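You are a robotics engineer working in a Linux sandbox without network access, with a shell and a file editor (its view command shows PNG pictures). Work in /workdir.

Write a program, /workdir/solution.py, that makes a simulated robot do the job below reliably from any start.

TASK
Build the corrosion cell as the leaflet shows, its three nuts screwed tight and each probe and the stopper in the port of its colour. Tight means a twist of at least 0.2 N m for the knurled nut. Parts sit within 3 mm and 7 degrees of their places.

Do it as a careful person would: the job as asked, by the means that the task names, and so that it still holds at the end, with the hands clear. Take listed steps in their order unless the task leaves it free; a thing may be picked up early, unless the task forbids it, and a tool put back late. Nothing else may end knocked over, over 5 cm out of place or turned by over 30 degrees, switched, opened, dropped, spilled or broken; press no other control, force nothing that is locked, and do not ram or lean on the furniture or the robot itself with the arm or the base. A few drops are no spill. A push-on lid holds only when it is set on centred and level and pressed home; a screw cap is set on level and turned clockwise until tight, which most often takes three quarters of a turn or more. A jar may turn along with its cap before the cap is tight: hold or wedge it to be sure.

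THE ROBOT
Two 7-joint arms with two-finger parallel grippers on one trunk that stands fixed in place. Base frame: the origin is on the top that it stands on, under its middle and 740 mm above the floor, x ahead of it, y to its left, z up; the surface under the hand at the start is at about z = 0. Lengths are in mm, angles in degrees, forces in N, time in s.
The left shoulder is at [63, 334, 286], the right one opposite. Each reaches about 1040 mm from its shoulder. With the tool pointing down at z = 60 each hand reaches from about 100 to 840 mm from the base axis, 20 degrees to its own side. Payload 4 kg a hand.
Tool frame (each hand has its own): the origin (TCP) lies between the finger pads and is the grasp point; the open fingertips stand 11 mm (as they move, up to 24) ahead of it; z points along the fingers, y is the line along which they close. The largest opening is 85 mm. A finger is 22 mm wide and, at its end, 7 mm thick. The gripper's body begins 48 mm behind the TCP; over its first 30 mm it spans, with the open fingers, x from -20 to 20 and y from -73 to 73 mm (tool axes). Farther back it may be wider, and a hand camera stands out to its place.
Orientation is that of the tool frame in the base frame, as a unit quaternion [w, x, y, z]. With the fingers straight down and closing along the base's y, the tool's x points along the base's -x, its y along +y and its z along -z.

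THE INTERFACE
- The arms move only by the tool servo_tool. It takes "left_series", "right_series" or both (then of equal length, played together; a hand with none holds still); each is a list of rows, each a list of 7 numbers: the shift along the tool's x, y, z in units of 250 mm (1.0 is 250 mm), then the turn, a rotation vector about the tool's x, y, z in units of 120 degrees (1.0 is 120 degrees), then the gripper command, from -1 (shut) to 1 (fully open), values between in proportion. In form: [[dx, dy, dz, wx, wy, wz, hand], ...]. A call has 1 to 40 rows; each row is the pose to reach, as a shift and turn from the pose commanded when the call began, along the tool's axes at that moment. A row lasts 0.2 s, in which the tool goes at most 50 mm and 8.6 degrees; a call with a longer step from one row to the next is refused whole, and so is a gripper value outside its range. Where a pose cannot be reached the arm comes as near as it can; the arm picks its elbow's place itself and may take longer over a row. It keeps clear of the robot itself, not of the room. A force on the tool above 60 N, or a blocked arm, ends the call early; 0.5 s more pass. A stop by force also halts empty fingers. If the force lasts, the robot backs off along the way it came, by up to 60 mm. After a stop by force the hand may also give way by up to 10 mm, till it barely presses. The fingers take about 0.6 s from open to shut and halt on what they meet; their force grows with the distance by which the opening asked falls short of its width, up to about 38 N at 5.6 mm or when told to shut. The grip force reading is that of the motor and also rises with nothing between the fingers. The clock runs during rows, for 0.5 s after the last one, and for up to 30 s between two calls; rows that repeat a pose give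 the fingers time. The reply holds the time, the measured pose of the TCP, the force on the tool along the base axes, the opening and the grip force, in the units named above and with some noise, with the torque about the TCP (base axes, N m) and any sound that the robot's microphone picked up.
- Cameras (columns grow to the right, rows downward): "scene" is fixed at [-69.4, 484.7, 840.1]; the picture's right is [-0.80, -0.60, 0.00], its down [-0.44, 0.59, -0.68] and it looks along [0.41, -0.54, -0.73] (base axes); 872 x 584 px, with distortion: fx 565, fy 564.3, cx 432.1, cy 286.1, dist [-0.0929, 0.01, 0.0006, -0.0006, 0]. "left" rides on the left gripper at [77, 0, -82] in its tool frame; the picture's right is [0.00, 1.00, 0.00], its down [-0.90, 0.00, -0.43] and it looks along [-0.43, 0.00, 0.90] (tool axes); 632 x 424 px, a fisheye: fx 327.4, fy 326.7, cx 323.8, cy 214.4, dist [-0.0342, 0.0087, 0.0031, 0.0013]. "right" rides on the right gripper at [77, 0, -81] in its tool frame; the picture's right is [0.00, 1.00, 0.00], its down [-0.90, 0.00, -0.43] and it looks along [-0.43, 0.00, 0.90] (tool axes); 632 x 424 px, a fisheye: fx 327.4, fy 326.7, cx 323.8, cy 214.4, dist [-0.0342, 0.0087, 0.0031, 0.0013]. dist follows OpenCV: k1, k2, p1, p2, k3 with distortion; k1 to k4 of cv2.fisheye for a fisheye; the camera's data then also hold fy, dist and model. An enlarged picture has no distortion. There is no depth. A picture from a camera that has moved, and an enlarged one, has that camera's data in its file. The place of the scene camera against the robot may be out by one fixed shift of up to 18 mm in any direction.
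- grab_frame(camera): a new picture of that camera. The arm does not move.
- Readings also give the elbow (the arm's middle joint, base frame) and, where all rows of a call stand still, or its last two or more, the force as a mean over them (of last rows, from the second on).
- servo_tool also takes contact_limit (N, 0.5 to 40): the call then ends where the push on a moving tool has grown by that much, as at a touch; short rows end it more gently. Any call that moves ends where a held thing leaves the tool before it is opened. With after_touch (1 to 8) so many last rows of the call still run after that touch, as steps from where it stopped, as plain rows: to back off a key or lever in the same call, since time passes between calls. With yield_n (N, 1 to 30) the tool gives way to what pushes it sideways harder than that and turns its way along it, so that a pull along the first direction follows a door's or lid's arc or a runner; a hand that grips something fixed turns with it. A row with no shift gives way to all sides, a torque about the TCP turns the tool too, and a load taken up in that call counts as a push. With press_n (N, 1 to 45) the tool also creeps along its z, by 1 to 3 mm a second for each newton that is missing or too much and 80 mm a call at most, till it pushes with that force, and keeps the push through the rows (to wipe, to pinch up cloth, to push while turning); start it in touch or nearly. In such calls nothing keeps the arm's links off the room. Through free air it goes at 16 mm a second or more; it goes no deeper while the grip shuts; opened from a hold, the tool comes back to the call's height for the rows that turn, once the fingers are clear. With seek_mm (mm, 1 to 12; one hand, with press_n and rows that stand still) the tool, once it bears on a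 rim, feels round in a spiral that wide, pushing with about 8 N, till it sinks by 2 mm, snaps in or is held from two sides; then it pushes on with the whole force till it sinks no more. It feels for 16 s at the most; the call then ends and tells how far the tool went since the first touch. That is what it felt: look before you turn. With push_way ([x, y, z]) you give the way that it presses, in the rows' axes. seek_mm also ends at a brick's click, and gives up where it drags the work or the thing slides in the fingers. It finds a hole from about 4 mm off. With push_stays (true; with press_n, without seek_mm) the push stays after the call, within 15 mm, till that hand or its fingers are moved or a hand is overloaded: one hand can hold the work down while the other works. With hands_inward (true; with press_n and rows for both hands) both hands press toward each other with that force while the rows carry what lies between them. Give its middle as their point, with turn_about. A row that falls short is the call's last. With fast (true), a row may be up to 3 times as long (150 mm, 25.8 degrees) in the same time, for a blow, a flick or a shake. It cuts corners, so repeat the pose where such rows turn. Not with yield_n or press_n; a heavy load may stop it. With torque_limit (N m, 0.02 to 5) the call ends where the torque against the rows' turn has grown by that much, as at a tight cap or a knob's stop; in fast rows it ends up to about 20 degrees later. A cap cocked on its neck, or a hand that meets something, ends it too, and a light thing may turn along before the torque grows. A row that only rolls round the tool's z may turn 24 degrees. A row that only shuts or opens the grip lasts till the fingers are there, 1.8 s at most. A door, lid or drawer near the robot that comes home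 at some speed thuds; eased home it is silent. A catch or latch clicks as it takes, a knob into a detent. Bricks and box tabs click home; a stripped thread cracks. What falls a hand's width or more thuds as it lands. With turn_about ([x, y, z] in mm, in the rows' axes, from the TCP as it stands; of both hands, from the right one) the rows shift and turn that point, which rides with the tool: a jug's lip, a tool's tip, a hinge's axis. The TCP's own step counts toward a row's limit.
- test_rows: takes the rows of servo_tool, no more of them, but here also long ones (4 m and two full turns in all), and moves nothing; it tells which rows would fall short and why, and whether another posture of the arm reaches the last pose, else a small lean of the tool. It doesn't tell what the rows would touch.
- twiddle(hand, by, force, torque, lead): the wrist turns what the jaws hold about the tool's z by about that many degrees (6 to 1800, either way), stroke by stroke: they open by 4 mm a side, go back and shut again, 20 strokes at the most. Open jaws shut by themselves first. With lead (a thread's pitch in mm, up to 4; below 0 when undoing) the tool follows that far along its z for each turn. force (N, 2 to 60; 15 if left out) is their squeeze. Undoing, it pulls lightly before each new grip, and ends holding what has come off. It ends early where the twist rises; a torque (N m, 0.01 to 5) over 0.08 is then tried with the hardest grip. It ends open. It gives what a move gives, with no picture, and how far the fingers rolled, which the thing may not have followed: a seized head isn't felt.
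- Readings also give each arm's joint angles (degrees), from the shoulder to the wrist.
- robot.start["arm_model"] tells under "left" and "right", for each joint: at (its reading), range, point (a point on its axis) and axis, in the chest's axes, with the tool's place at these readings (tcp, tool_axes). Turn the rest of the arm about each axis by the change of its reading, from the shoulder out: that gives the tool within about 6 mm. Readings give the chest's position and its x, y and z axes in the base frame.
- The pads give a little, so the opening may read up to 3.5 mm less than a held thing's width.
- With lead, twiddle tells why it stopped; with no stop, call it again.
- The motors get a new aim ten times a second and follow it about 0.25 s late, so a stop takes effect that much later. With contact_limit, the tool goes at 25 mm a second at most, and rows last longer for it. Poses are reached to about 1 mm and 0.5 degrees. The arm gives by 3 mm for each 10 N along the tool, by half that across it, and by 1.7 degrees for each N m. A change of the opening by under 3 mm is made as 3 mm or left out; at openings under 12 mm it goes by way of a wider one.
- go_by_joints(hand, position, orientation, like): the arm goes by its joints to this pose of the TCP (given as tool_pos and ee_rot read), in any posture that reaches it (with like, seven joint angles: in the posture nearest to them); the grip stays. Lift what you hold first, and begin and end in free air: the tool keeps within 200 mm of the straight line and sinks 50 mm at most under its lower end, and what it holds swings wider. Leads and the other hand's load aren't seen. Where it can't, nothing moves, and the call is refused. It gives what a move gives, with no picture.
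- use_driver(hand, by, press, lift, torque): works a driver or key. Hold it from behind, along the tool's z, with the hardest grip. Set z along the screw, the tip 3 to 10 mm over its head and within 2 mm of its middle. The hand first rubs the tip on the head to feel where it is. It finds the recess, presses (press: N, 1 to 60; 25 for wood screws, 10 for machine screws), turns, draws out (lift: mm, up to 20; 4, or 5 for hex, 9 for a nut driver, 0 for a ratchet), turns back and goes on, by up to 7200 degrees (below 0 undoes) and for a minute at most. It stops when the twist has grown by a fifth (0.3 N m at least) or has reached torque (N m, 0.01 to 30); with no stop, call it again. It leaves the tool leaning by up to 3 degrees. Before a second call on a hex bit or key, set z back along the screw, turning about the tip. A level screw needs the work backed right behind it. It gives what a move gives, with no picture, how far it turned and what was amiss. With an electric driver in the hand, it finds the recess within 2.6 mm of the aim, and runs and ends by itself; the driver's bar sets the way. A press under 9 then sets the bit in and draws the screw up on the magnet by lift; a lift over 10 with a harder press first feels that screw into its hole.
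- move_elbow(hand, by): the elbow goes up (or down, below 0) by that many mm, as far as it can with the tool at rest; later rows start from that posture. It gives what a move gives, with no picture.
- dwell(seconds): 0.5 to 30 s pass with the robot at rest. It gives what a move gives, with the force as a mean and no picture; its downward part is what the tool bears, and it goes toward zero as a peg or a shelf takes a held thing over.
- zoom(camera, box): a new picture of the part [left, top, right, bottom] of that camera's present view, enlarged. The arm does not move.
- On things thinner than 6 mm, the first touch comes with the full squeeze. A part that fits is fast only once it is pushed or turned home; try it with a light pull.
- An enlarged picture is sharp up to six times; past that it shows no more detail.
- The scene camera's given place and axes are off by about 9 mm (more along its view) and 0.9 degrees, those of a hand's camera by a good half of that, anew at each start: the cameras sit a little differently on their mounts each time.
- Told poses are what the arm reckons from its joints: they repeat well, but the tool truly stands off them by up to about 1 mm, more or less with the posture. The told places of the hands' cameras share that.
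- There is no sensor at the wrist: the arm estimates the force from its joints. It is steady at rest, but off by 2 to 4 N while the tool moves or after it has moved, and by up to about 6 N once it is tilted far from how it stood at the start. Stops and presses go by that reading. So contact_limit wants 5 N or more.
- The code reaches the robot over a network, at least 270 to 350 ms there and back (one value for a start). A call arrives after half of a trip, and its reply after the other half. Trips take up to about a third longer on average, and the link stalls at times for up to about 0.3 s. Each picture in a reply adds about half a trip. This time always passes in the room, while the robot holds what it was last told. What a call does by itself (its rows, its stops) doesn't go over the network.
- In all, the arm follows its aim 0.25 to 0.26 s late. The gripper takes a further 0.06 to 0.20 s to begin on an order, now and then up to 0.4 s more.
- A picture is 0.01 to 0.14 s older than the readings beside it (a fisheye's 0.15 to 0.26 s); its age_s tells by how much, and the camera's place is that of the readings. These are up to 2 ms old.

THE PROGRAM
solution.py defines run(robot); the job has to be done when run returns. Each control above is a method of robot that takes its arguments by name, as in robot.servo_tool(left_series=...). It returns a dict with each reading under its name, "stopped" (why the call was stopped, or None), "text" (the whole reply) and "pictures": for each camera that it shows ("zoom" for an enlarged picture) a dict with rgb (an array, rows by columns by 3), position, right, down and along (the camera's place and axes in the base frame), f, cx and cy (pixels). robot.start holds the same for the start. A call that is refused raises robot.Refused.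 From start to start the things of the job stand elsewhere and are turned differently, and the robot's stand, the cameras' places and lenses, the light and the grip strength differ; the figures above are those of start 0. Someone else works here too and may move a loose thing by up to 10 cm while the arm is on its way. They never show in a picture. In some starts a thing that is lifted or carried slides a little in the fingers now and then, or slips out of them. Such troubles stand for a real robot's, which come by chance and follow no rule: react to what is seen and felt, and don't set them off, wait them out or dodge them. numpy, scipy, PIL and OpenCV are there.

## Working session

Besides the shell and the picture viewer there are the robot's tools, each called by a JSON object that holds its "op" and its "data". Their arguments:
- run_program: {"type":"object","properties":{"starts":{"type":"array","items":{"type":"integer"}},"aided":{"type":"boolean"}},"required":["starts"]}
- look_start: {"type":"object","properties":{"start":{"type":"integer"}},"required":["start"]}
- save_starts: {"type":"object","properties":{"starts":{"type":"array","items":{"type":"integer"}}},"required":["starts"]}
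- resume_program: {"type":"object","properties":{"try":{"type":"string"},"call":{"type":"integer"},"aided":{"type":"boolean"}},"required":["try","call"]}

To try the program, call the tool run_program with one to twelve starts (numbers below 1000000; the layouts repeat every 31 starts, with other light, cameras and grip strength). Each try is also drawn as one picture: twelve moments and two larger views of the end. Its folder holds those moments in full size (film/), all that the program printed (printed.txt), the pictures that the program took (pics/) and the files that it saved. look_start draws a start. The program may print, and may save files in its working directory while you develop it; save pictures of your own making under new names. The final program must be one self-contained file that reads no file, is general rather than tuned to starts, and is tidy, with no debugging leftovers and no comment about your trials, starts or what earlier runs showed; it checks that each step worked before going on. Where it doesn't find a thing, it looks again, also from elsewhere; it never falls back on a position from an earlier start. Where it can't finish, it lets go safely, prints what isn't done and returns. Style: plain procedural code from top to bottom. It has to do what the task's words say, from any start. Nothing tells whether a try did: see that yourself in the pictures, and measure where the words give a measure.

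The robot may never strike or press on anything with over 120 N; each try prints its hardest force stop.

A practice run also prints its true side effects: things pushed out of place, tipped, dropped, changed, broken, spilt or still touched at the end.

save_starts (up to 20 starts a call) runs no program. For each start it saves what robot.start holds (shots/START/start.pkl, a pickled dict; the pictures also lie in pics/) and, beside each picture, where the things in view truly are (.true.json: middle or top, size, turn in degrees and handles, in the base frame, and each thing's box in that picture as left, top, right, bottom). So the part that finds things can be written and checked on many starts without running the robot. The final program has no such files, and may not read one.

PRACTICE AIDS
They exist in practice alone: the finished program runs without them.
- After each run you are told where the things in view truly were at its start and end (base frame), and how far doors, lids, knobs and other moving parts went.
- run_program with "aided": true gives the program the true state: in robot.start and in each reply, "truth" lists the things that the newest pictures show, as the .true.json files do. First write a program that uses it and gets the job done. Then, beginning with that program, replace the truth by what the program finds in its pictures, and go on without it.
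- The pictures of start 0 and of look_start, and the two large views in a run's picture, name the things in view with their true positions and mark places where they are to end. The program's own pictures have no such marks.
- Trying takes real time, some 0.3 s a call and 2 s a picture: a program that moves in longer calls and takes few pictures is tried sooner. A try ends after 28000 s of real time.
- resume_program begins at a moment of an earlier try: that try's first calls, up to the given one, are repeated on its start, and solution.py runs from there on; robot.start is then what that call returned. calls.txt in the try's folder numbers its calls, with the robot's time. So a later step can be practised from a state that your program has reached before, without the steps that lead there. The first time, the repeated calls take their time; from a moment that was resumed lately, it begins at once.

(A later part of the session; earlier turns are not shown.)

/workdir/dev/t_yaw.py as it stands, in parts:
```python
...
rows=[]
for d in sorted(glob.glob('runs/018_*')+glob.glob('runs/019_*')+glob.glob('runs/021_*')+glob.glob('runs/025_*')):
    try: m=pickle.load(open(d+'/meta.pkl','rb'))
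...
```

{"op": "run_program", "data": {"starts": [187,188,189,191,192,194,197,199,200,201,203,205], "aided": true}}

```text
start 187: the program ran to its end; ended at 2111 s after 914 calls; force stops 0; side effects: none; picture: runs/040_start187/film.png
truly, at the start (base frame, mm): cell base middle [324.0, 163.0, 61.0], turned -23.0 degrees; polished sample disc middle [254.0, 546.0, 7.0], turned -86.0 degrees; masking cap middle [108.0, 520.0, 6.0], turned 48.0 degrees; cell tube middle [224.0, 366.0, 40.0], turned -55.0 degrees; cell lid middle [454.0, 487.0, 15.0], turned -54.0 degrees; graphite electrode middle [311.0, -36.0, 84.0], turned -149.0 degrees; graphite electrode middle [318.0, -148.0, 84.0], turned -149.0 degrees; gas tube middle [293.0, -105.0, 82.0], turned -149.0 degrees; temperature probe middle [363.0, -121.0, 88.0], turned -149.0 degrees; port stopper middle [267.0, -63.0, 105.0], turned -149.0 degrees; reference electrode middle [337.0, -78.0, 72.0], turned -149.0 degrees; knurled nut middle [168.0, 222.0, 8.0], turned 26.0 degrees; knurled nut middle [466.0, 66.0, 8.0], turned -97.0 degrees; knurled nut middle [115.0, 2.0, 8.0], turned 29.0 degrees; electrode holder middle [315.0, -92.0, 50.0], turned -59.0 degrees; leaflet middle [604.0, 85.0, 133.0], turned -90.0 degrees
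truly, at the end (base frame, mm): cell base middle [324.0, 163.0, 61.0], turned -22.0 degrees; masking cap middle [325.0, 162.0, 25.0], turned -2.0 degrees; cell tube middle [325.0, 164.0, 54.0], turned 36.0 degrees; cell lid middle [327.0, 171.0, 109.0], turned -22.0 degrees; graphite electrode middle [296.0, 187.0, 87.0], turned -69.0 degrees; graphite electrode middle [360.0, 160.0, 87.0], turned -68.0 degrees; gas tube middle [337.0, 197.0, 86.0], turned -119.0 degrees; temperature probe middle [293.0, 144.0, 91.0], turned -99.0 degrees; port stopper middle [332.0, 128.0, 109.0], turned -139.0 degrees; reference electrode middle [323.0, 163.0, 95.0], turned -168.0 degrees; knurled nut middle [255.0, 166.0, 112.0], turned -2.0 degrees; knurled nut middle [351.0, 227.0, 112.0], turned -129.0 degrees; knurled nut middle [375.0, 117.0, 112.0], turned -14.0 degrees; steel coupon middle [309.0, -565.0, 116.0], turned -89.0 degrees; steel coupon middle [370.0, -564.0, 116.0], turned -91.0 degrees; steel coupon middle [249.0, -564.0, 116.0], turned -89.0 degrees

start 188: the program ran to its end; ended at 2206 s after 1003 calls; force stops 0; side effects: none; picture: runs/040_start188/film.png
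truly, at the start (base frame, mm): cell base middle [203.0, 45.0, 61.0], turned -90.0 degrees; polished sample disc middle [202.0, 376.0, 7.0], turned 137.0 degrees; masking cap middle [291.0, 333.0, 6.0], turned -64.0 degrees; cell tube middle [171.0, 219.0, 40.0], turned -18.0 degrees; cell lid middle [487.0, 277.0, 15.0], turned 114.0 degrees; graphite electrode middle [340.0, -142.0, 84.0], turned 152.0 degrees; graphite electrode middle [247.0, -206.0, 84.0], turned 152.0 degrees; gas tube middle [271.0, -162.0, 82.0], turned 152.0 degrees; temperature probe middle [294.0, -230.0, 88.0], turned 152.0 degrees; port stopper middle [294.0, -118.0, 105.0], turned 152.0 degrees; reference electrode middle [317.0, -186.0, 72.0], turned 152.0 degrees; knurled nut middle [367.0, 14.0, 8.0], turned 41.0 degrees; knurled nut middle [453.0, -151.0, 8.0], turned 129.0 degrees; knurled nut middle [166.0, -73.0, 8.0], turned -97.0 degrees; electrode holder middle [294.0, -174.0, 50.0], turned -118.0 degrees; leaflet middle [604.0, -65.0, 133.0], turned -90.0 degrees
truly, at the end (base frame, mm): cell base middle [203.0, 45.0, 61.0], turned -90.0 degrees; masking cap middle [203.0, 45.0, 25.0], turned -134.0 degrees; cell tube middle [204.0, 45.0, 54.0], turned -17.0 degrees; cell lid middle [212.0, 45.0, 109.0], turned -90.0 degrees; graphite electrode middle [214.0, 79.0, 87.0], turned 93.0 degrees; graphite electrode middle [215.0, 10.0, 87.0], turned 133.0 degrees; gas tube middle [283.0, -195.0, 107.0], turned -164.0 degrees; temperature probe middle [174.0, 66.0, 91.0], turned 162.0 degrees; port stopper middle [174.0, 24.0, 109.0], turned 153.0 degrees; reference electrode middle [204.0, 45.0, 95.0], turned -156.0 degrees; knurled nut middle [272.0, 45.0, 112.0], turned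 0.0 degrees; knurled nut middle [180.0, 110.0, 112.0], turned 141.0 degrees; knurled nut middle [179.0, -20.0, 112.0], turned -41.0 degrees; steel coupon middle [309.0, -715.0, 116.0], turned -89.0 degrees; steel coupon middle [370.0, -714.0, 116.0], turned -91.0 degrees; steel coupon middle [249.0, -714.0, 116.0], turned -89.0 degrees
Stopped: the gas tube goes neither to its seat nor back. Not done: gas tube.

start 189: the program ran to its end; ended at 2316 s after 1005 calls; force stops 0; side effects: none; picture: runs/040_start189/film.png
truly, at the start (base frame, mm): cell base middle [295.0, -236.0, 61.0], turned -72.0 degrees; polished sample disc middle [261.0, 159.0, 7.0], turned 77.0 degrees; masking cap middle [358.0, 117.0, 6.0], turned 12.0 degrees; cell tube middle [152.0, -1.0, 40.0], turned -7.0 degrees; cell lid middle [536.0, 61.0, 15.0], turned -54.0 degrees; graphite electrode middle [303.0, -404.0, 84.0], turned -170.0 degrees; graphite electrode middle [270.0, -512.0, 84.0], turned -170.0 degrees; gas tube middle [261.0, -463.0, 82.0], turned -170.0 degrees; temperature probe middle [321.0, -503.0, 88.0], turned -170.0 degrees; port stopper middle [252.0, -413.0, 105.0], turned -170.0 degrees; reference electrode middle [312.0, -453.0, 72.0], turned -170.0 degrees; knurled nut middle [98.0, -463.0, 8.0], turned 102.0 degrees; knurled nut middle [440.0, -338.0, 8.0], turned 79.0 degrees; knurled nut middle [93.0, -220.0, 8.0], turned -69.0 degrees; electrode holder middle [287.0, -458.0, 50.0], turned -80.0 degrees; leaflet middle [601.0, -324.0, 133.0], turned -90.0 degrees
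truly, at the end (base frame, mm): cell base middle [295.0, -236.0, 61.0], turned -72.0 degrees; cell tube middle [295.0, -237.0, 54.0], turned -57.0 degrees; cell lid middle [303.0, -234.0, 109.0], turned -72.0 degrees; graphite electrode middle [295.0, -200.0, 87.0], turned -69.0 degrees; graphite electrode middle [316.0, -265.0, 87.0], turned 159.0 degrees; gas tube middle [329.0, -225.0, 86.0], turned -119.0 degrees; temperature probe middle [261.0, -225.0, 91.0], turned -179.0 degrees; port stopper middle [274.0, -265.0, 109.0], turned -70.0 degrees; reference electrode middle [295.0, -236.0, 95.0], turned -110.0 degrees; knurled nut middle [293.0, -305.0, 112.0], turned 120.0 degrees; knurled nut middle [361.0, -215.0, 112.0], turned 74.0 degrees; knurled nut middle [253.0, -182.0, 112.0], turned 159.0 degrees; electrode holder middle [287.0, -458.0, 50.0], turned -80.0 degrees
Turned home, but not felt to be tight: first nut.

start 191: the program ran to its end; ended at 1708 s after 763 calls; force stops 0; side effects: none; picture: runs/040_start191/film.png
truly, at the start (base frame, mm): cell base middle [296.0, 93.0, 61.0], turned -89.0 degrees; polished sample disc middle [362.0, 513.0, 7.0], turned 15.0 degrees; masking cap middle [242.0, 495.0, 6.0], turned 146.0 degrees; cell tube middle [43.0, 150.0, 40.0], turned 179.0 degrees; cell lid middle [505.0, 346.0, 15.0], turned 108.0 degrees; graphite electrode middle [344.0, -56.0, 84.0], turned -177.0 degrees; graphite electrode middle [297.0, -158.0, 84.0], turned -177.0 degrees; gas tube middle [295.0, -108.0, 82.0], turned -177.0 degrees; temperature probe middle [349.0, -156.0, 88.0], turned -177.0 degrees; port stopper middle [292.0, -58.0, 105.0], turned -177.0 degrees; reference electrode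 middle [347.0, -106.0, 72.0], turned -177.0 degrees; knurled nut middle [219.0, -221.0, 8.0], turned 27.0 degrees; knurled nut middle [442.0, 38.0, 8.0], turned 91.0 degrees; knurled nut middle [194.0, -58.0, 8.0], turned -141.0 degrees; electrode holder middle [321.0, -107.0, 50.0], turned -87.0 degrees; leaflet middle [595.0, -74.0, 133.0], turned -87.0 degrees
truly, at the end (base frame, mm): cell base middle [297.0, 93.0, 61.0], turned -89.0 degrees; masking cap middle [296.0, 93.0, 25.0], turned 85.0 degrees; cell tube middle [297.0, 94.0, 54.0], turned 160.0 degrees; cell lid middle [305.0, 93.0, 109.0], turned -89.0 degrees; graphite electrode middle [309.0, 59.0, 87.0], turned -98.0 degrees; graphite electrode middle [308.0, 128.0, 87.0], turned -137.0 degrees; gas tube middle [333.0, 93.0, 86.0], turned -117.0 degrees; temperature probe middle [268.0, 113.0, 91.0], turned -177.0 degrees; port stopper middle [268.0, 72.0, 109.0], turned 163.0 degrees; reference electrode middle [297.0, 93.0, 95.0], turned -168.0 degrees; knurled nut middle [274.0, 28.0, 112.0], turned 51.0 degrees; knurled nut middle [366.0, 93.0, 112.0], turned 28.0 degrees; knurled nut middle [272.0, 157.0, 112.0], turned -82.0 degrees; steel coupon middle [309.0, -665.0, 116.0], turned -89.0 degrees; steel coupon middle [370.0, -664.0, 116.0], turned -91.0 degrees; steel coupon middle [249.0, -664.0, 116.0], turned -89.0 degrees

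start 192: the program ran to its end; ended at 2204 s after 933 calls; force stops 0; side effects: none; picture: runs/040_start192/film.png
truly, at the start (base frame, mm): cell base middle [249.0, 68.0, 61.0], turned 154.0 degrees; polished sample disc middle [451.0, 182.0, 7.0], turned 43.0 degrees; masking cap middle [56.0, 430.0, 6.0], turned 38.0 degrees; cell tube middle [291.0, 423.0, 40.0], turned -87.0 degrees; cell lid middle [490.0, 373.0, 15.0], turned 108.0 degrees; graphite electrode middle [348.0, -130.0, 84.0], turned 161.0 degrees; graphite electrode middle [266.0, -208.0, 84.0], turned 161.0 degrees; gas tube middle [283.0, -161.0, 82.0], turned 161.0 degrees; temperature probe middle [315.0, -225.0, 88.0], turned 161.0 degrees; port stopper middle [299.0, -113.0, 105.0], turned 161.0 degrees; reference electrode middle [332.0, -178.0, 72.0], turned 161.0 degrees; knurled nut middle [467.0, -127.0, 8.0], turned -136.0 degrees; knurled nut middle [422.0, 64.0, 8.0], turned -132.0 degrees; knurled nut middle [181.0, -164.0, 8.0], turned 111.0 degrees; electrode holder middle [307.0, -169.0, 50.0], turned -109.0 degrees; leaflet middle [604.0, -15.0, 133.0], turned -90.0 degrees
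truly, at the end (base frame, mm): cell base middle [250.0, 68.0, 61.0], turned 154.0 degrees; masking cap middle [250.0, 68.0, 25.0], turned -131.0 degrees; cell tube middle [249.0, 68.0, 54.0], turned -132.0 degrees; cell lid middle [246.0, 60.0, 109.0], turned 154.0 degrees; graphite electrode middle [276.0, 43.0, 87.0], turned 151.0 degrees; graphite electrode middle [214.0, 73.0, 87.0], turned -150.0 degrees; gas tube middle [234.0, 36.0, 86.0], turned -179.0 degrees; temperature probe middle [281.0, 85.0, 91.0], turned -110.0 degrees; port stopper middle [243.0, 103.0, 109.0], turned -160.0 degrees; reference electrode middle [250.0, 68.0, 95.0], turned -168.0 degrees; knurled nut middle [318.0, 61.0, 112.0], turned -161.0 degrees; knurled nut middle [219.0, 6.0, 112.0], turned 156.0 degrees; knurled nut middle [202.0, 118.0, 112.0], turned -164.0 degrees; steel coupon middle [309.0, -665.0, 116.0], turned -89.0 degrees; steel coupon middle [370.0, -664.0, 116.0], turned -91.0 degrees; steel coupon middle [249.0, -664.0, 116.0], turned -89.0 degrees

start 194: the program ran to its end; ended at 1683 s after 747 calls; force stops 0; side effects: none; picture: runs/040_start194/film.png
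truly, at the start (base frame, mm): cell base middle [298.0, -13.0, 61.0], turned -85.0 degrees; polished sample disc middle [199.0, 343.0, 7.0], turned -21.0 degrees; masking cap middle [366.0, 256.0, 6.0], turned 76.0 degrees; cell tube middle [209.0, 208.0, 40.0], turned -41.0 degrees; cell lid middle [499.0, 289.0, 15.0], turned 99.0 degrees; graphite electrode middle [392.0, -164.0, 84.0], turned 176.0 degrees; graphite electrode middle [334.0, -260.0, 84.0], turned 176.0 degrees; gas tube middle [337.0, -210.0, 82.0], turned 176.0 degrees; temperature probe middle [385.0, -263.0, 88.0], turned 176.0 degrees; port stopper middle [340.0, -160.0, 105.0], turned 176.0 degrees; reference electrode middle [389.0, -213.0, 72.0], turned 176.0 degrees; knurled nut middle [154.0, -18.0, 8.0], turned 23.0 degrees; knurled nut middle [426.0, -77.0, 8.0], turned 91.0 degrees; knurled nut middle [314.0, -373.0, 8.0], turned -13.0 degrees; electrode holder middle [363.0, -212.0, 50.0], turned -94.0 degrees; leaflet middle [567.0, -136.0, 133.0], turned -93.0 degrees
truly, at the end (base frame, mm): cell base middle [298.0, -13.0, 61.0], turned -85.0 degrees; masking cap middle [298.0, -13.0, 25.0], turned 36.0 degrees; cell tube middle [298.0, -13.0, 54.0], turned -70.0 degrees; cell lid middle [307.0, -12.0, 109.0], turned -85.0 degrees; graphite electrode middle [307.0, 22.0, 87.0], turned -94.0 degrees; graphite electrode middle [313.0, -46.0, 87.0], turned -124.0 degrees; gas tube middle [335.0, -10.0, 86.0], turned -173.0 degrees; temperature probe middle [267.0, 6.0, 91.0], turned -34.0 degrees; port stopper middle [272.0, -37.0, 109.0], turned 166.0 degrees; reference electrode middle [299.0, -13.0, 95.0], turned -174.0 degrees; knurled nut middle [367.0, -7.0, 112.0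], turned 70.0 degrees; knurled nut middle [280.0, -80.0, 112.0], turned 97.0 degrees; knurled nut middle [269.0, 49.0, 112.0], turned 65.0 degrees; steel coupon middle [308.0, -765.0, 116.0], turned -89.0 degrees; steel coupon middle [370.0, -764.0, 116.0], turned -91.0 degrees; steel coupon middle [249.0, -764.0, 116.0], turned -89.0 degrees

start 197: the program ran to its end; ended at 3423 s after 1333 calls; force stops 0; side effects: none; picture: runs/040_start197/film.png
truly, at the start (base frame, mm): cell base middle [235.0, 211.0, 61.0], turned -66.0 degrees; polished sample disc middle [276.0, 564.0, 7.0], turned -126.0 degrees; masking cap middle [320.0, 381.0, 6.0], turned -164.0 degrees; cell tube middle [137.0, 534.0, 40.0], turned -91.0 degrees; cell lid middle [487.0, 392.0, 15.0], turned -76.0 degrees; graphite electrode middle [318.0, 22.0, 84.0], turned 158.0 degrees; graphite electrode middle [232.0, -51.0, 84.0], turned 158.0 degrees; gas tube middle [251.0, -5.0, 82.0], turned 158.0 degrees; temperature probe middle [281.0, -70.0, 88.0], turned 158.0 degrees; port stopper middle [270.0, 42.0, 105.0], turned 158.0 degrees; reference electrode middle [299.0, -24.0, 72.0], turned 158.0 degrees; knurled nut middle [371.0, -158.0, 8.0], turned -123.0 degrees; knurled nut middle [205.0, -171.0, 8.0], turned -27.0 degrees; knurled nut middle [99.0, -127.0, 8.0], turned -120.0 degrees; leaflet middle [596.0, -20.0, 133.0], turned -86.0 degrees; electrode holder middle [275.0, -14.0, 50.0], turned -112.0 degrees
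truly, at the end (base frame, mm): cell base middle [235.0, 211.0, 61.0], turned -66.0 degrees; polished sample disc middle [404.0, 20.0, 20.0], turned -147.0 degrees; masking cap middle [320.0, 381.0, 6.0], turned -164.0 degrees; cell tube middle [137.0, 534.0, 40.0], turned -91.0 degrees; cell lid middle [487.0, 392.0, 15.0], turned -76.0 degrees; graphite electrode middle [318.0, 22.0, 84.0], turned 158.0 degrees; graphite electrode middle [232.0, -51.0, 84.0], turned 158.0 degrees; gas tube middle [251.0, -5.0, 82.0], turned 158.0 degrees; temperature probe middle [281.0, -70.0, 88.0], turned 158.0 degrees; port stopper middle [270.0, 42.0, 105.0], turned 158.0 degrees; reference electrode middle [299.0, -24.0, 72.0], turned 158.0 degrees; knurled nut middle [371.0, -158.0, 8.0], turned -123.0 degrees; knurled nut middle [205.0, -171.0, 8.0], turned -27.0 degrees; knurled nut middle [99.0, -127.0, 8.0], turned -120.0 degrees; steel coupon middle [309.0, -615.0, 116.0], turned -89.0 degrees; steel coupon middle [370.0, -614.0, 116.0], turned -91.0 degrees
Stopped: the disc does not go to its seat. Not done: disc, cap, tube, lid, nuts, reference electrode, first graphite electrode, second graphite electrode, port stopper, temperature probe, gas tube.

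start 199: the program ran to its end; ended at 1851 s after 819 calls; force stops 0; side effects: none; picture: runs/040_start199/film.png
truly, at the start (base frame, mm): cell base middle [376.0, 10.0, 61.0], turned 75.0 degrees; polished sample disc middle [264.0, 240.0, 7.0], turned 172.0 degrees; masking cap middle [200.0, 117.0, 6.0], turned 88.0 degrees; cell tube middle [248.0, 343.0, 40.0], turned -99.0 degrees; cell lid middle [466.0, 302.0, 15.0], turned 118.0 degrees; graphite electrode middle [421.0, -161.0, 84.0], turned 169.0 degrees; graphite electrode middle [351.0, -249.0, 84.0], turned 169.0 degrees; gas tube middle [361.0, -200.0, 82.0], turned 169.0 degrees; temperature probe middle [402.0, -259.0, 88.0], turned 169.0 degrees; port stopper middle [370.0, -151.0, 105.0], turned 169.0 degrees; reference electrode middle [412.0, -210.0, 72.0], turned 169.0 degrees; knurled nut middle [226.0, 27.0, 8.0], turned 10.0 degrees; knurled nut middle [89.0, -218.0, 8.0], turned -157.0 degrees; knurled nut middle [370.0, -380.0, 8.0], turned -13.0 degrees; electrode holder middle [386.0, -205.0, 50.0], turned -101.0 degrees; leaflet middle [602.0, -98.0, 133.0], turned -90.0 degrees
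truly, at the end (base frame, mm): cell base middle [376.0, 11.0, 61.0], turned 75.0 degrees; polished sample disc middle [376.0, 11.0, 21.0], turned -168.0 degrees; masking cap middle [377.0, 10.0, 25.0], turned 131.0 degrees; cell tube middle [377.0, 11.0, 54.0], turned -29.0 degrees; cell lid middle [367.0, 13.0, 109.0], turned 75.0 degrees; graphite electrode middle [374.0, 47.0, 87.0], turned -111.0 degrees; graphite electrode middle [356.0, -19.0, 87.0], turned -154.0 degrees; gas tube middle [341.0, 20.0, 86.0], turned -151.0 degrees; temperature probe middle [398.0, -17.0, 91.0], turned -42.0 degrees; port stopper middle [410.0, 24.0, 109.0], turned 130.0 degrees; reference electrode middle [376.0, 11.0, 95.0], turned 180.0 degrees; knurled nut middle [381.0, -58.0, 112.0], turned -145.0 degrees; knurled nut middle [416.0, 67.0, 112.0], turned 86.0 degrees; knurled nut middle [310.0, 29.0, 112.0], turned 36.0 degrees; steel coupon middle [309.0, -715.0, 116.0], turned -89.0 degrees; steel coupon middle [370.0, -714.0, 116.0], turned -91.0 degrees

start 200: the program ran to its end; ended at 2233 s after 971 calls; force stops 0; side effects: none; picture: runs/040_start200/film.png
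truly, at the start (base frame, mm): cell base middle [277.0, -112.0, 61.0], turned 7.0 degrees; polished sample disc middle [120.0, 202.0, 7.0], turned 41.0 degrees; masking cap middle [199.0, 203.0, 6.0], turned -114.0 degrees; cell tube middle [124.0, 74.0, 40.0], turned 7.0 degrees; cell lid middle [373.0, 123.0, 15.0], turned -104.0 degrees; graphite electrode middle [363.0, -347.0, 84.0], turned 180.0 degrees; graphite electrode middle [311.0, -447.0, 84.0], turned 180.0 degrees; gas tube middle [311.0, -397.0, 82.0], turned 180.0 degrees; temperature probe middle [363.0, -447.0, 88.0], turned 180.0 degrees; port stopper middle [311.0, -347.0, 105.0], turned 180.0 degrees; reference electrode middle [363.0, -397.0, 72.0], turned 180.0 degrees; knurled nut middle [446.0, -398.0, 8.0], turned 94.0 degrees; knurled nut middle [214.0, -360.0, 8.0], turned -14.0 degrees; knurled nut middle [141.0, -214.0, 8.0], turned 68.0 degrees; electrode holder middle [337.0, -397.0, 50.0], turned -90.0 degrees; steel coupon middle [370.0, -864.0, 116.0], turned -91.0 degrees
truly, at the end (base frame, mm): cell base middle [277.0, -112.0, 61.0], turned 7.0 degrees; masking cap middle [276.0, -113.0, 25.0], turned -144.0 degrees; cell tube middle [277.0, -112.0, 54.0], turned -43.0 degrees; cell lid middle [276.0, -104.0, 109.0], turned 7.0 degrees; graphite electrode middle [242.0, -106.0, 87.0], turned -156.0 degrees; graphite electrode middle [310.0, -98.0, 87.0], turned -121.0 degrees; gas tube middle [273.0, -77.0, 86.0], turned -61.0 degrees; temperature probe middle [260.0, -144.0, 91.0], turned -121.0 degrees; port stopper middle [302.0, -139.0, 109.0], turned -136.0 degrees; reference electrode middle [277.0, -112.0, 95.0], turned -91.0 degrees; knurled nut middle [269.0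, -44.0, 112.0], turned 76.0 degrees; knurled nut middle [344.0, -128.0, 112.0], turned 93.0 degrees; knurled nut middle [215.0, -143.0, 112.0], turned -34.0 degrees; electrode holder middle [337.0, -397.0, 50.0], turned -90.0 degrees; steel coupon middle [308.0, -865.0, 116.0], turned -89.0 degrees; steel coupon middle [370.0, -864.0, 116.0], turned -91.0 degrees

start 201: the program ran to its end; ended at 1837 s after 814 calls; force stops 0; side effects: none; picture: runs/040_start201/film.png
truly, at the start (base frame, mm): cell base middle [212.0, 30.0, 61.0], turned 15.0 degrees; polished sample disc middle [327.0, 368.0, 7.0], turned -52.0 degrees; masking cap middle [130.0, 427.0, 6.0], turned 159.0 degrees; cell tube middle [202.0, 233.0, 40.0], turned 163.0 degrees; cell lid middle [505.0, 275.0, 15.0], turned 97.0 degrees; graphite electrode middle [224.0, -181.0, 84.0], turned -156.0 degrees; graphite electrode middle [217.0, -293.0, 84.0], turned -156.0 degrees; gas tube middle [197.0, -247.0, 82.0], turned -156.0 degrees; temperature probe middle [264.0, -272.0, 88.0], turned -156.0 degrees; port stopper middle [177.0, -202.0, 105.0], turned -156.0 degrees; reference electrode middle [244.0, -227.0, 72.0], turned -156.0 degrees; knurled nut middle [355.0, 16.0, 8.0], turned 91.0 degrees; knurled nut middle [433.0, -77.0, 8.0], turned 65.0 degrees; knurled nut middle [341.0, -271.0, 8.0], turned -62.0 degrees; electrode holder middle [220.0, -237.0, 50.0], turned -66.0 degrees; leaflet middle [581.0, -95.0, 133.0], turned -92.0 degrees
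truly, at the end (base frame, mm): cell base middle [212.0, 30.0, 61.0], turned 15.0 degrees; masking cap middle [211.0, 29.0, 25.0], turned 40.0 degrees; cell tube middle [212.0, 30.0, 54.0], turned 114.0 degrees; cell lid middle [210.0, 38.0, 109.0], turned 15.0 degrees; graphite electrode middle [176.0, 32.0, 87.0], turned -46.0 degrees; graphite electrode middle [242.0, 49.0, 87.0], turned -36.0 degrees; gas tube middle [203.0, 64.0, 86.0], turned 134.0 degrees; temperature probe middle [199.0, -4.0, 91.0], turned 124.0 degrees; port stopper middle [240.0, 7.0, 109.0], turned -106.0 degrees; reference electrode middle [212.0, 30.0, 95.0], turned -106.0 degrees; knurled nut middle [155.0, -9.0, 112.0], turned 107.0 degrees; knurled nut middle [194.0, 97.0, 112.0], turned 14.0 degrees; knurled nut middle [280.0, 23.0, 112.0], turned -31.0 degrees; steel coupon middle [309.0, -715.0, 116.0], turned -89.0 degrees; steel coupon middle [370.0, -714.0, 116.0], turned -91.0 degrees; steel coupon middle [249.0, -714.0, 116.0], turned -89.0 degrees

start 203: the program ran to its end; ended at 2038 s after 902 calls; force stops 0; side effects: none; picture: runs/040_start203/film.png
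truly, at the start (base frame, mm): cell base middle [308.0, 95.0, 61.0], turned -99.0 degrees; polished sample disc middle [227.0, 461.0, 7.0], turned -123.0 degrees; masking cap middle [353.0, 458.0, 6.0], turned -111.0 degrees; cell tube middle [225.0, 312.0, 40.0], turned 12.0 degrees; cell lid middle [504.0, 349.0, 15.0], turned 10.0 degrees; graphite electrode middle [328.0, -91.0, 84.0], turned -162.0 degrees; graphite electrode middle [310.0, -202.0, 84.0], turned -162.0 degrees; gas tube middle [294.0, -155.0, 82.0], turned -162.0 degrees; temperature probe middle [359.0, -186.0, 88.0], turned -162.0 degrees; port stopper middle [279.0, -107.0, 105.0], turned -162.0 degrees; reference electrode middle [344.0, -139.0, 72.0], turned -162.0 degrees; knurled nut middle [125.0, 42.0, 8.0], turned -130.0 degrees; knurled nut middle [342.0, -342.0, 8.0], turned 9.0 degrees; knurled nut middle [157.0, -88.0, 8.0], turned 13.0 degrees; electrode holder middle [319.0, -147.0, 50.0], turned -72.0 degrees; leaflet middle [587.0, -74.0, 133.0], turned -84.0 degrees
truly, at the end (base frame, mm): cell base middle [309.0, 96.0, 61.0], turned -100.0 degrees; masking cap middle [308.0, 97.0, 25.0], turned 168.0 degrees; cell tube middle [309.0, 96.0, 54.0], turned 21.0 degrees; cell lid middle [317.0, 95.0, 109.0], turned -99.0 degrees; graphite electrode middle [314.0, 61.0, 87.0], turned -102.0 degrees; graphite electrode middle [325.0, 129.0, 87.0], turned -143.0 degrees; gas tube middle [345.0, 90.0, 86.0], turned -113.0 degrees; temperature probe middle [284.0, 121.0, 91.0], turned 178.0 degrees; port stopper middle [277.0, 81.0, 109.0], turned 157.0 degrees; reference electrode middle [309.0, 96.0, 95.0], turned -173.0 degrees; knurled nut middle [275.0, 36.0, 112.0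], turned 175.0 degrees; knurled nut middle [296.0, 164.0, 112.0], turned 47.0 degrees; knurled nut middle [377.0, 84.0, 112.0], turned -34.0 degrees; steel coupon middle [309.0, -665.0, 116.0], turned -89.0 degrees; steel coupon middle [370.0, -664.0, 116.0], turned -91.0 degrees; steel coupon middle [249.0, -664.0, 116.0], turned -89.0 degrees

start 205: the program ran to its end; ended at 1700 s after 764 calls; force stops 0; side effects: none; picture: runs/040_start205/film.png
truly, at the start (base frame, mm): cell base middle [208.0, -33.0, 61.0], turned 24.0 degrees; polished sample disc middle [380.0, 171.0, 7.0], turned -21.0 degrees; masking cap middle [281.0, 355.0, 6.0], turned -34.0 degrees; cell tube middle [205.0, 163.0, 40.0], turned -14.0 degrees; cell lid middle [544.0, 205.0, 15.0], turned 87.0 degrees; graphite electrode middle [444.0, -142.0, 84.0], turned 177.0 degrees; graphite electrode middle [387.0, -239.0, 84.0], turned 177.0 degrees; gas tube middle [390.0, -189.0, 82.0], turned 177.0 degrees; temperature probe middle [439.0, -242.0, 88.0], turned 177.0 degrees; port stopper middle [392.0, -139.0, 105.0], turned 177.0 degrees; reference electrode middle [442.0, -192.0, 72.0], turned 177.0 degrees; knurled nut middle [375.0, 106.0, 8.0], turned -26.0 degrees; knurled nut middle [430.0, 10.0, 8.0], turned 140.0 degrees; knurled nut middle [327.0, -416.0, 8.0], turned -48.0 degrees; electrode holder middle [416.0, -191.0, 50.0], turned -93.0 degrees; leaflet middle [593.0, -148.0, 133.0], turned -92.0 degrees
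truly, at the end (base frame, mm): cell base middle [207.0, -32.0, 61.0], turned 23.0 degrees; masking cap middle [207.0, -32.0, 25.0], turned -65.0 degrees; cell tube middle [208.0, -32.0, 54.0], turned -53.0 degrees; cell lid middle [204.0, -25.0, 109.0], turned 23.0 degrees; graphite electrode middle [235.0, -9.0, 87.0], turned -153.0 degrees; graphite electrode middle [172.0, -36.0, 87.0], turned 157.0 degrees; gas tube middle [193.0, 1.0, 86.0], turned -92.0 degrees; temperature probe middle [200.0, -68.0, 91.0], turned -103.0 degrees; port stopper middle [238.0, -51.0, 109.0], turned -143.0 degrees; reference electrode middle [208.0, -33.0, 95.0], turned -163.0 degrees; knurled nut middle [180.0, 31.0, 112.0], turned -108.0 degrees; knurled nut middle [157.0, -80.0, 112.0], turned 70.0 degrees; knurled nut middle [276.0, -28.0, 112.0], turned -16.0 degrees; steel coupon middle [308.0, -765.0, 116.0], turned -89.0 degrees; steel coupon middle [370.0, -764.0, 116.0], turned -91.0 degrees; steel coupon middle [249.0, -764.0, 116.0], turned -89.0 degrees
```

```bash
cd /workdir; python3 dev/sum.py $(ls runs | grep ^040_) | cut -c1-1300; sed -i "s#glob.glob('runs/018_\*')+glob.glob('runs/019_\*')+glob.glob('runs/021_\*')+glob.glob('runs/025_\*')#sum([glob.glob('runs/%s_*'%a) for a in sys.argv[1:]],[])#" dev/t_yaw.py; python3 dev/t_yaw.py 040; grep -h "pushed" runs/040_*/log.txt | awk '{printf "%s ", $NF}'
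```

```text
040_start187 grip 37.7 | 1402:contact(stand first nut) 1418:stopped in row 4 (right hand): the arm was blocked; the commanded pose is now the measured one'] 1433:contact(stand second nut) 1470:contact(stand third nut) 1602:contact(stand first nut) 1616:stopped in row 3 (right hand): the arm was blocked (hand on something outside); the commanded pose is now the measured one'] 1730:contact(stand first nut) 

040_start188 grip 25.7 | 424:SLIP(gripped tube at [220.8, 200.3, 147.0]) 427:find_again tube 656:touch third nut [-0.77, -0.06, 9.53] SEEK 928:jump(nut@turned [-0.0, 0.0, 2.9] 0.75) 962:SLIP(gripped first nut at [164.1, -81.8, 80.2]) 964:find_again first nut 1200:jump(nut@turned [-0.1, -0.2, 2.7] 0.87) 1544:contact(stand third nut) 1582:contact(stand second nut) 1937:low(probe@lifted 0.38) 1961:touch gas tube [-0.06, 0.17, 2.01] 1977:touch gas tube [-0.11, -0.54, 2.45] 1984:enter gas tube (1.5, 0) 1993:touch gas tube [1.36, -0.02, 3.47] 2000:enter gas tube (-1.5, 0) 2004:touch gas tube [-1.63, -0.8, 72.98] 2008:enter gas tube (0, 1.5) 2012:touch gas tube [0.42, 2.13, 73.27] 2017:enter gas tube (0, -1.5) 2026:touch gas tube [0.66, -0.44, 3.49] 2028:low(probe@touch 0.22) 2033:enter gas tube (3, 0) 2042:touch gas tube [2.11, 0.3, 4.57] 2049:enter gas tube (-3, 0) 2053:touch gas tube [-2.88, -0.67, 73.45] 2083:touch gas tube [0.04, -0.48, 3.93] 2100:touch gas tube [0.43, -0.43, 4.84] 2106:enter gas tube (1.5, 0) 2116:touch gas tube [0.69, -1.84, 5.47] 2123:enter gas tube (-1.5, 0) 2132:touch gas tube [-0.23, 0.14, 6.14] 2139:enter gas tube (0, 1.5) 2148:touch gas tube [1.09, 0.58, 7.02] 2154:enter gas tube (0, -1.5) 2164:touch gas tube [-0.93, -0.34, 6.72] 2171:enter gas tube (3, 0) 

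040_start189 grip 41.6 | 266:low(cap@take0 0.09) 269:find_again cap 399:touch cap [0.19, -0.25, 1.56] 781:touch third nut [-0.03, -0.73, 11.37] SEEK 892:jump(nut@turned [-0.0, 0.0, 2.8] 0.67) 1478:contact(stand second nut) 1514:contact(stand third nut) 1540:contact(stand first nut) 1554:stopped in row 3 (left hand): the arm was blocked; the commanded pose is now the measured one'] 1692:stopped in row 4 (left hand): the arm was blocked (hand on something outside); the commanded pose is now the measured one'] 1819:contact(stand first nut) 1833:stopped in row 3 (left hand): the arm was blocked (hand on something outside); the commanded pose is now the measured one'] 1970:stopped in row 3 (left hand): the arm was blocked (hand on something outside); the commanded pose is now the measured one'] 

040_start191 grip 39.6 | 775:jump(nut@turned [0.0, 0.0, 2.7] 0.8) 

040_start192 grip 35.6 | 237:low(disc@take45 0.06) 239:find_again disc 499:SLIP(lifted tube at [229.1, 136.8, 220.3]) 510:find_again tube 642:touch tube [-0.19, 0.42, 2.48] 746:SLIP(lifted lid at [500.0, 374.7, 211.3]) 753:find_again lid 1094:touch third nut [0.13, 0.17, 9.76] SEEK 1258:touch first nut [-0.33, 0.37, 10.58] SEEK 1776:contact(stand second nut) 1803:contact(stand third nut) 1843:contact(stand first nut) 

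040_start194 grip 27.7 | 476:touch third nut [-0.08, 0.14, 9.67] SEEK 641:touch first nut [0.51, -0.1, 10.64] SEEK 752:jump(nut@turned [-0.0, -0.1, 2.6] 0.85) 794:touch second nut [-0.26, -0.41, 10.31] SEEK 1283:contact(stand third nut) 1323:contact(stand first nut) 1354:contact(stand second nut) 

040_start197 grip 40.8 | 222:SLIP(lifted disc at [407.0, -33.0, 139.4]) 228:find_again disc 1026:low(disc@take45 0.36) 1028:find_again disc 1847:low(disc@take45 0.4) 1849:find_again disc 2242:REFUSED go_by_joints left position=[-101.40 265.60 330.00] it found no way there; nothing moved 2586:low(disc@take0 0.4) 2589:find_again disc 3001:REFUSED go_by_joints left position=[-95.79 406.97 330.00] it found no way there; nothing moved 

040_start199 grip 43.5 | 296:touch cap [0.46, 0.13, 1.58] 397:SLIP(gripped lid at [474.5, 306.2, 96.8]) 400:find_again lid 519:jump(lid@over [0.1, -0.3, -4.8] 0.96) 1446:contact(stand third nut) 1472:contact(stand first nut) 1489:stopped in row 4 (left hand): the arm was blocked (hand on something outside); the commanded pose is now the measured one'] 1510:jump(lid@stand [2.0, 1.6, 0.2] 0.94) 1769:low(probe@over 0.39) 

040_start200 grip 35.5 | 417:jump(lid@over [0.2, -1.1, -3.2] 0.95) 459:SLIP(lifted third nut at [360.2, -112.4, 198.0]) 464:find_again third nut 636:touch third nut [0.98, -0.08, 11.21] SEEK 975:SLIP(lifted first nut at [440.0, -9.7, 137.0]) 979:find_again first nut 1128:touch first nut [0.09, 0.05, 1.73] 1134:jump(nut@after [-3.4, 0.0, 0.0] 0.79) 1159:low(nut@take0 0.44) 1162:find_again first nut 1314:touch first nut [0.01, -0.22, 2.32] 1369:touch first nut [-0.48, 0.64, 8.8] SEEK 1865:contact(stand second nut) 1890:contact(stand first nut) 

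040_start201 grip 28.7 | 347:touch cap [0.04, -0.11, 1.65] 436:low(lid@take0 0.06) 439:find_again lid 764:touch third nut [-0.42, -0.08, 10.25] SEEK 798:jump(lid@stand [-0.2, -2.7, -0.1] 0.86) 924:jump(lid@over [1.9, 2.1, 0.0] 0.87) 1141:jump(lid@stand [2.1, 2.0, -0.2] 0.9) 1335:jump(lid@stand [1.5, 2.7, 0.1] 0.89) 1409:contact(stand first nut) 1435:contact(stand third nut) 1471:jump(lid@stand [2.8, 1.3, 0.2] 0.92) 1471:contact(stand second nut) 1811:low(probe@over 0.33) 1815:low(probe@enter 0.3) 

040_start203 grip 41.6 | 256:low(disc@take0 0.07) 259:find_again disc 409:SLIP(lifted disc at [307.7, 94.1, 167.9]) 415:find_again disc 588:touch cap [0.02, 0.28, 1.84] 921:touch third nut [-0.45, -1.17, 9.09] SEEK 1130:touch second nut [-0.17, -0.06, 10.06] SEEK 1652:jump(lid@stand [-2.0, 1.6, 0.3] 0.96) 1652:contact(stand third nut) 1816:touch first graphite electrode [0.18, 0.07, 2.49] 1818:jump(probe@touch [-0.2, 0.1, -7.1] 0.46) 2016:low(probe@enter 0.37) 

040_start205 grip 36.6 | 611:jump(nut@turned [0.1, 0.2, 2.7] 0.89) 1293:contact(stand third nut) 1319:contact(stand second nut) 

base@after:0.86/0.96 base@enter:0.78/0.92 base@lifted:0.98/0.98 base@over:0.88/0.94 base@study:0.83/0.94 cap@after:0.72/0.85 cap@enter:0.79/0.87 cap@lifted:0.66/0.76 cap@over:0.71/0.82 cap@take0:0.09/0.94 cap@take45:0.91/0.95 disc@after:0.56/0.70 disc@enter:0.63/0.72 disc@lifted:0.69/0.84 disc@over:0.57/0.78 disc@take0:0.07/0.70 disc@take45:0.06/0.65 in_port:0.75/1.00 lid@after:0.89/0.96 lid@enter:0.79/0.93 lid@lifted:0.89/0.94 lid@over:0.79/0.94 lid@stand:0.86/0.96 lid@take0:0.06/0.98 lid@take45:0.98/0.99 lid@touch:0.76/0.95 lid@turned:0.84/0.96 nut@after:0.71/0.82 nut@enter:0.52/0.83 nut@lifted:0.71/0.85 nut@over:0.61/0.84 nut@stand:0.64/0.79 nut@take0:0.44/0.80 nut@take45:0.80/0.93 nut@touch:0.72/0.85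 nut@turned:0.58/0.79 probe@enter:0.30/0.66 probe@lifted:0.38/0.65 probe@over:0.33/0.65 probe@take0:0.61/0.77 probe@take45:0.73/0.93 probe@touch:0.22/0.50 tube@after:0.43/0.58 tube@enter:0.30/0.58 tube@lifted:0.30/0.46 tube@over:0.31/0.53 tube@take0:0.29/0.43 tube@take45:0.34/0.53
24.8 L 2 r   40:236 164   0         S 400 | l  159:238 128  11         S 377 | l  -29:227 144   1         S 372
26.8 L 8 r  112:239 163   1         S 403 | l  106:241 130  30         S 401 | r  120:247 128   7         S 382
27.7 L15 l   55:242 158   0         S 400 | l  131:240 133  12         S 385 | r  -12:242 136   0         S 378
34.8 L 6 r -152:248 161   3         S 412 | r -137:249 130   5         S 384 | l -140:250 133   0         S 383
34.8 L14 l  134:246 165   7         S 418 | r   -2:245 136  11         S 392 | r  118:246 138   1         S 385
35.8 L19 l  -55:245 165   4         S 414 | l  109:241 141  17         S 399 | r   33:244 141  24         S 409
36.8 L 1 l  -66:241 169   4   6   3 S 423 | r   46:245 135  28         S 408 | l   18:245 139   9         S 393
38.8 L 5 r   92:245 167  12         S 424 | r  -31:240 140  31         S 411 | r   87:246 140  10         S 396
40.7 L17 l   23:248 160   9         S 417 | r   96:245 134  30         S 409 | r -158:242 141   3         S 386
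40.8 L 3 r  139:246 170  10         S 426 | l -168:241 143  11         S 395 | l -176:240 147  20  12   3 S 424
42.8 L13 l   97:248 166   8         S 422 | l  -94:248 135  29         S 412 | r  134:247 139  22         S 408
0.11 0.32 0.31 0.14 0.29 0.29 0.23 0.25 0.29 0.30 0.11 0.10 0.11 0.05 0.31 0.31 0.30 0.31 0.30 0.30 0.33 0.34 0.32 0.29 0.25 0.28 0.34 0.31 0.32 0.21 0.29 0.31 0.25 0.23 0.23 0.29 0.33 0.29 
```

```bash
cd /workdir; grep -n -A22 "^## 1402 .* stand first nut\|^## 139[0-9] .* stand first nut" runs/040_start187/log.txt | cut -c1-230 | head -40; grep -h "rim \|pushed" runs/040_*/log.txt | cut -c1-170
```

```text
## 1411 2601 rim first nut {hand=right way=-142.49 heading=37.51 cost=3.35} [0.45, 0.13, -1.26] -1.17
## 1423 2630 pushed first nut 0.11
## 1441 2645 rim second nut {hand=right way=12.94 heading=12.94 cost=2.95} [-0.14, 0.71, -1.19] -0.81
## 1453 2676 pushed second nut 0.32
## 1478 2697 rim third nut {hand=left way=137.80 heading=317.80 cost=1.71} [-0.27, 0.03, -0.95] -0.55
## 1492 2735 pushed third nut 0.31
## 1610 3079 rim first nut {hand=right way=-142.64 heading=37.36 cost=3.45} [0.19, 0.55, -1.68] -1.11
## 1621 3104 pushed first nut 0.14
## 1739 3448 rim first nut {hand=left way=-127.57 heading=52.43 cost=3.51} [0.57, 0.01, -1.43] -1.03
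## 1750 3479 pushed first nut 0.29
## 1551 2624 rim third nut {hand=right way=179.75 heading=359.75 cost=2.14} [-0.31, -0.91, -3.77] -1.40
## 1566 2657 pushed third nut 0.29
## 1590 2676 rim second nut {hand=left way=-70.29 heading=-70.29 cost=2.00} [0.03, -0.11, -3.39] -0.81
## 1601 2698 pushed second nut 0.23
## 1618 2711 rim first nut {hand=left way=69.76 heading=249.76 cost=1.74} [0.03, -0.04, -4.1] -1.24
## 1633 2748 pushed first nut 0.25
## 1486 2542 rim second nut {hand=right way=-162.13 heading=17.87 cost=1.79} [0.47, -0.54, -2.52] -1.55
## 1498 2574 pushed second nut 0.29
## 1522 2593 rim third nut {hand=left way=-51.29 heading=-51.29 cost=1.62} [0.74, 0.03, -2.69] -0.40
## 1528 2606 pushed third nut 0.30
## 1548 2624 rim first nut {hand=left way=43.26 heading=223.26 cost=6.46} [-0.18, -0.16, -0.97] -0.47
## 1559 2648 pushed first nut 0.11
## 1685 2959 rim first nut {hand=left way=43.44 heading=223.44 cost=6.68} [-0.12, 0.25, -0.9] -0.43
## 1697 2983 pushed first nut 0.10
## 1827 3279 rim first nut {hand=left way=43.45 heading=223.45 cost=6.72} [0.06, -0.15, -0.41] 0.15
## 1838 3300 pushed first nut 0.11
## 1966 3631 rim first nut {hand=left way=43.42 heading=223.42 cost=6.67} [0.06, -0.56, -0.57] 0.03
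## 1975 3650 pushed first nut 0.05
## 1319 2424 rim second nut {hand=right way=-179.40 heading=0.60 cost=2.02} [0.01, 0.13, -1.72] -1.19
## 1336 2463 pushed second nut 0.31
## 1356 2478 rim first nut {hand=right way=-69.27 heading=110.73 cost=2.28} [0.09, 0.19, -3.51] -1.43
## 1371 2516 pushed first nut 0.31
## 1389 2530 rim third nut {hand=right way=70.71 heading=70.71 cost=1.68} [-0.09, 0.36, -3.46] -0.98
## 1396 2547 pushed third nut 0.30
## 1784 2902 rim second nut {hand=right way=64.62 heading=64.62 cost=1.78} [-0.25, -0.31, -2.25] -0.92
## 1793 2921 pushed second nut 0.31
## 1811 2936 rim third nut {hand=right way=189.16 heading=369.16 cost=2.23} [0.33, -0.02, -2.24] -0.75
## 1826 2970 pushed third nut 0.30
## 1851 2989 rim first nut {hand=left way=-60.78 heading=-60.78 cost=2.31} [0.52, 0.16, -1.16] -0.85
## 1860 3009 pushed first nut 0.30
## 1291 2497 rim third nut {hand=right way=-175.28 heading=4.72 cost=1.77} [-0.05, 0.23, -3.61] -1.26
## 1308 2536 pushed third nut 0.33
## 1331 2555 rim first nut {hand=left way=-65.11 heading=-65.11 cost=1.92} [0.24, 0.27, -2.99] -0.68
## 1338 2570 pushed first nut 0.34
## 1362 2590 rim second nut {hand=right way=74.80 heading=74.80 cost=1.70} [-0.62, -0.77, -1.63] -0.95
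## 1370 2606 pushed second nut 0.32
## 1453 2455 rim third nut {hand=left way=-14.99 heading=-14.99 cost=1.72} [0.19, 0.17, -2.14] -0.93
## 1461 2472 pushed third nut 0.29
## 1480 2486 rim first nut {hand=left way=94.52 heading=274.52 cost=1.71} [0.5, -0.18, -1.0] -0.72
## 1494 2522 pushed first nut 0.25
## 1518 2542 rim second nut {hand=right way=-125.57 heading=54.43 cost=1.71} [0.28, 0.32, -1.8] -1.64
## 1533 2580 pushed second nut 0.28
## 1841 2923 rim third nut {hand=left way=-83.29 heading=-83.29 cost=1.99} [0.11, -0.12, -4.13] -1.35
## 1848 2938 pushed third nut 0.34
## 1873 2956 rim second nut {hand=right way=26.71 heading=26.71 cost=2.22} [-0.49, 0.41, -2.61] -0.93
## 1881 2973 pushed second nut 0.31
## 1898 2988 rim first nut {hand=right way=166.40 heading=346.40 cost=1.84} [0.36, -0.7, -3.67] -1.58
## 1913 3022 pushed first nut 0.32
## 1417 2555 rim first nut {hand=left way=-75.21 heading=-75.21 cost=2.07} [0.3, -0.36, -2.4] -0.91
## 1426 2575 pushed first nut 0.21
## 1443 2588 rim third nut {hand=left way=49.34 heading=229.34 cost=2.33} [-0.28, -0.56, -1.55] -0.85
## 1454 2612 pushed third nut 0.29
## 1479 2632 rim second nut {hand=right way=189.36 heading=369.36 cost=2.23} [0.29, 0.23, -1.96] -0.74
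## 1492 2665 pushed second nut 0.31
## 1623 2712 rim first nut {hand=left way=170.56 heading=350.56 cost=2.09} [0.12, -0.04, -3.43] -1.17
## 1636 2742 pushed first nut 0.25
## 1661 2762 rim third nut {hand=right way=-79.20 heading=100.80 cost=2.12} [0.18, 0.44, -2.37] -1.25
## 1676 2803 pushed third nut 0.23
## 1693 2819 rim second nut {hand=right way=60.27 heading=60.27 cost=1.73} [-0.99, 0.44, -4.25] -1.37
## 1702 2845 pushed second nut 0.23
## 1301 2415 rim third nut {hand=left way=-66.87 heading=-66.87 cost=1.81} [0.05, 0.4, -2.52] -1.13
## 1308 2430 pushed third nut 0.29
## 1326 2444 rim second nut {hand=left way=43.53 heading=223.53 cost=2.11} [0.07, 0.34, -2.53] -1.30
## 1340 2473 pushed second nut 0.33
## 1365 2493 rim first nut {hand=right way=-177.27 heading=2.73 cost=1.89} [0.52, 0.3, -3.78] -1.80
## 1378 2525 pushed first nut 0.29
```

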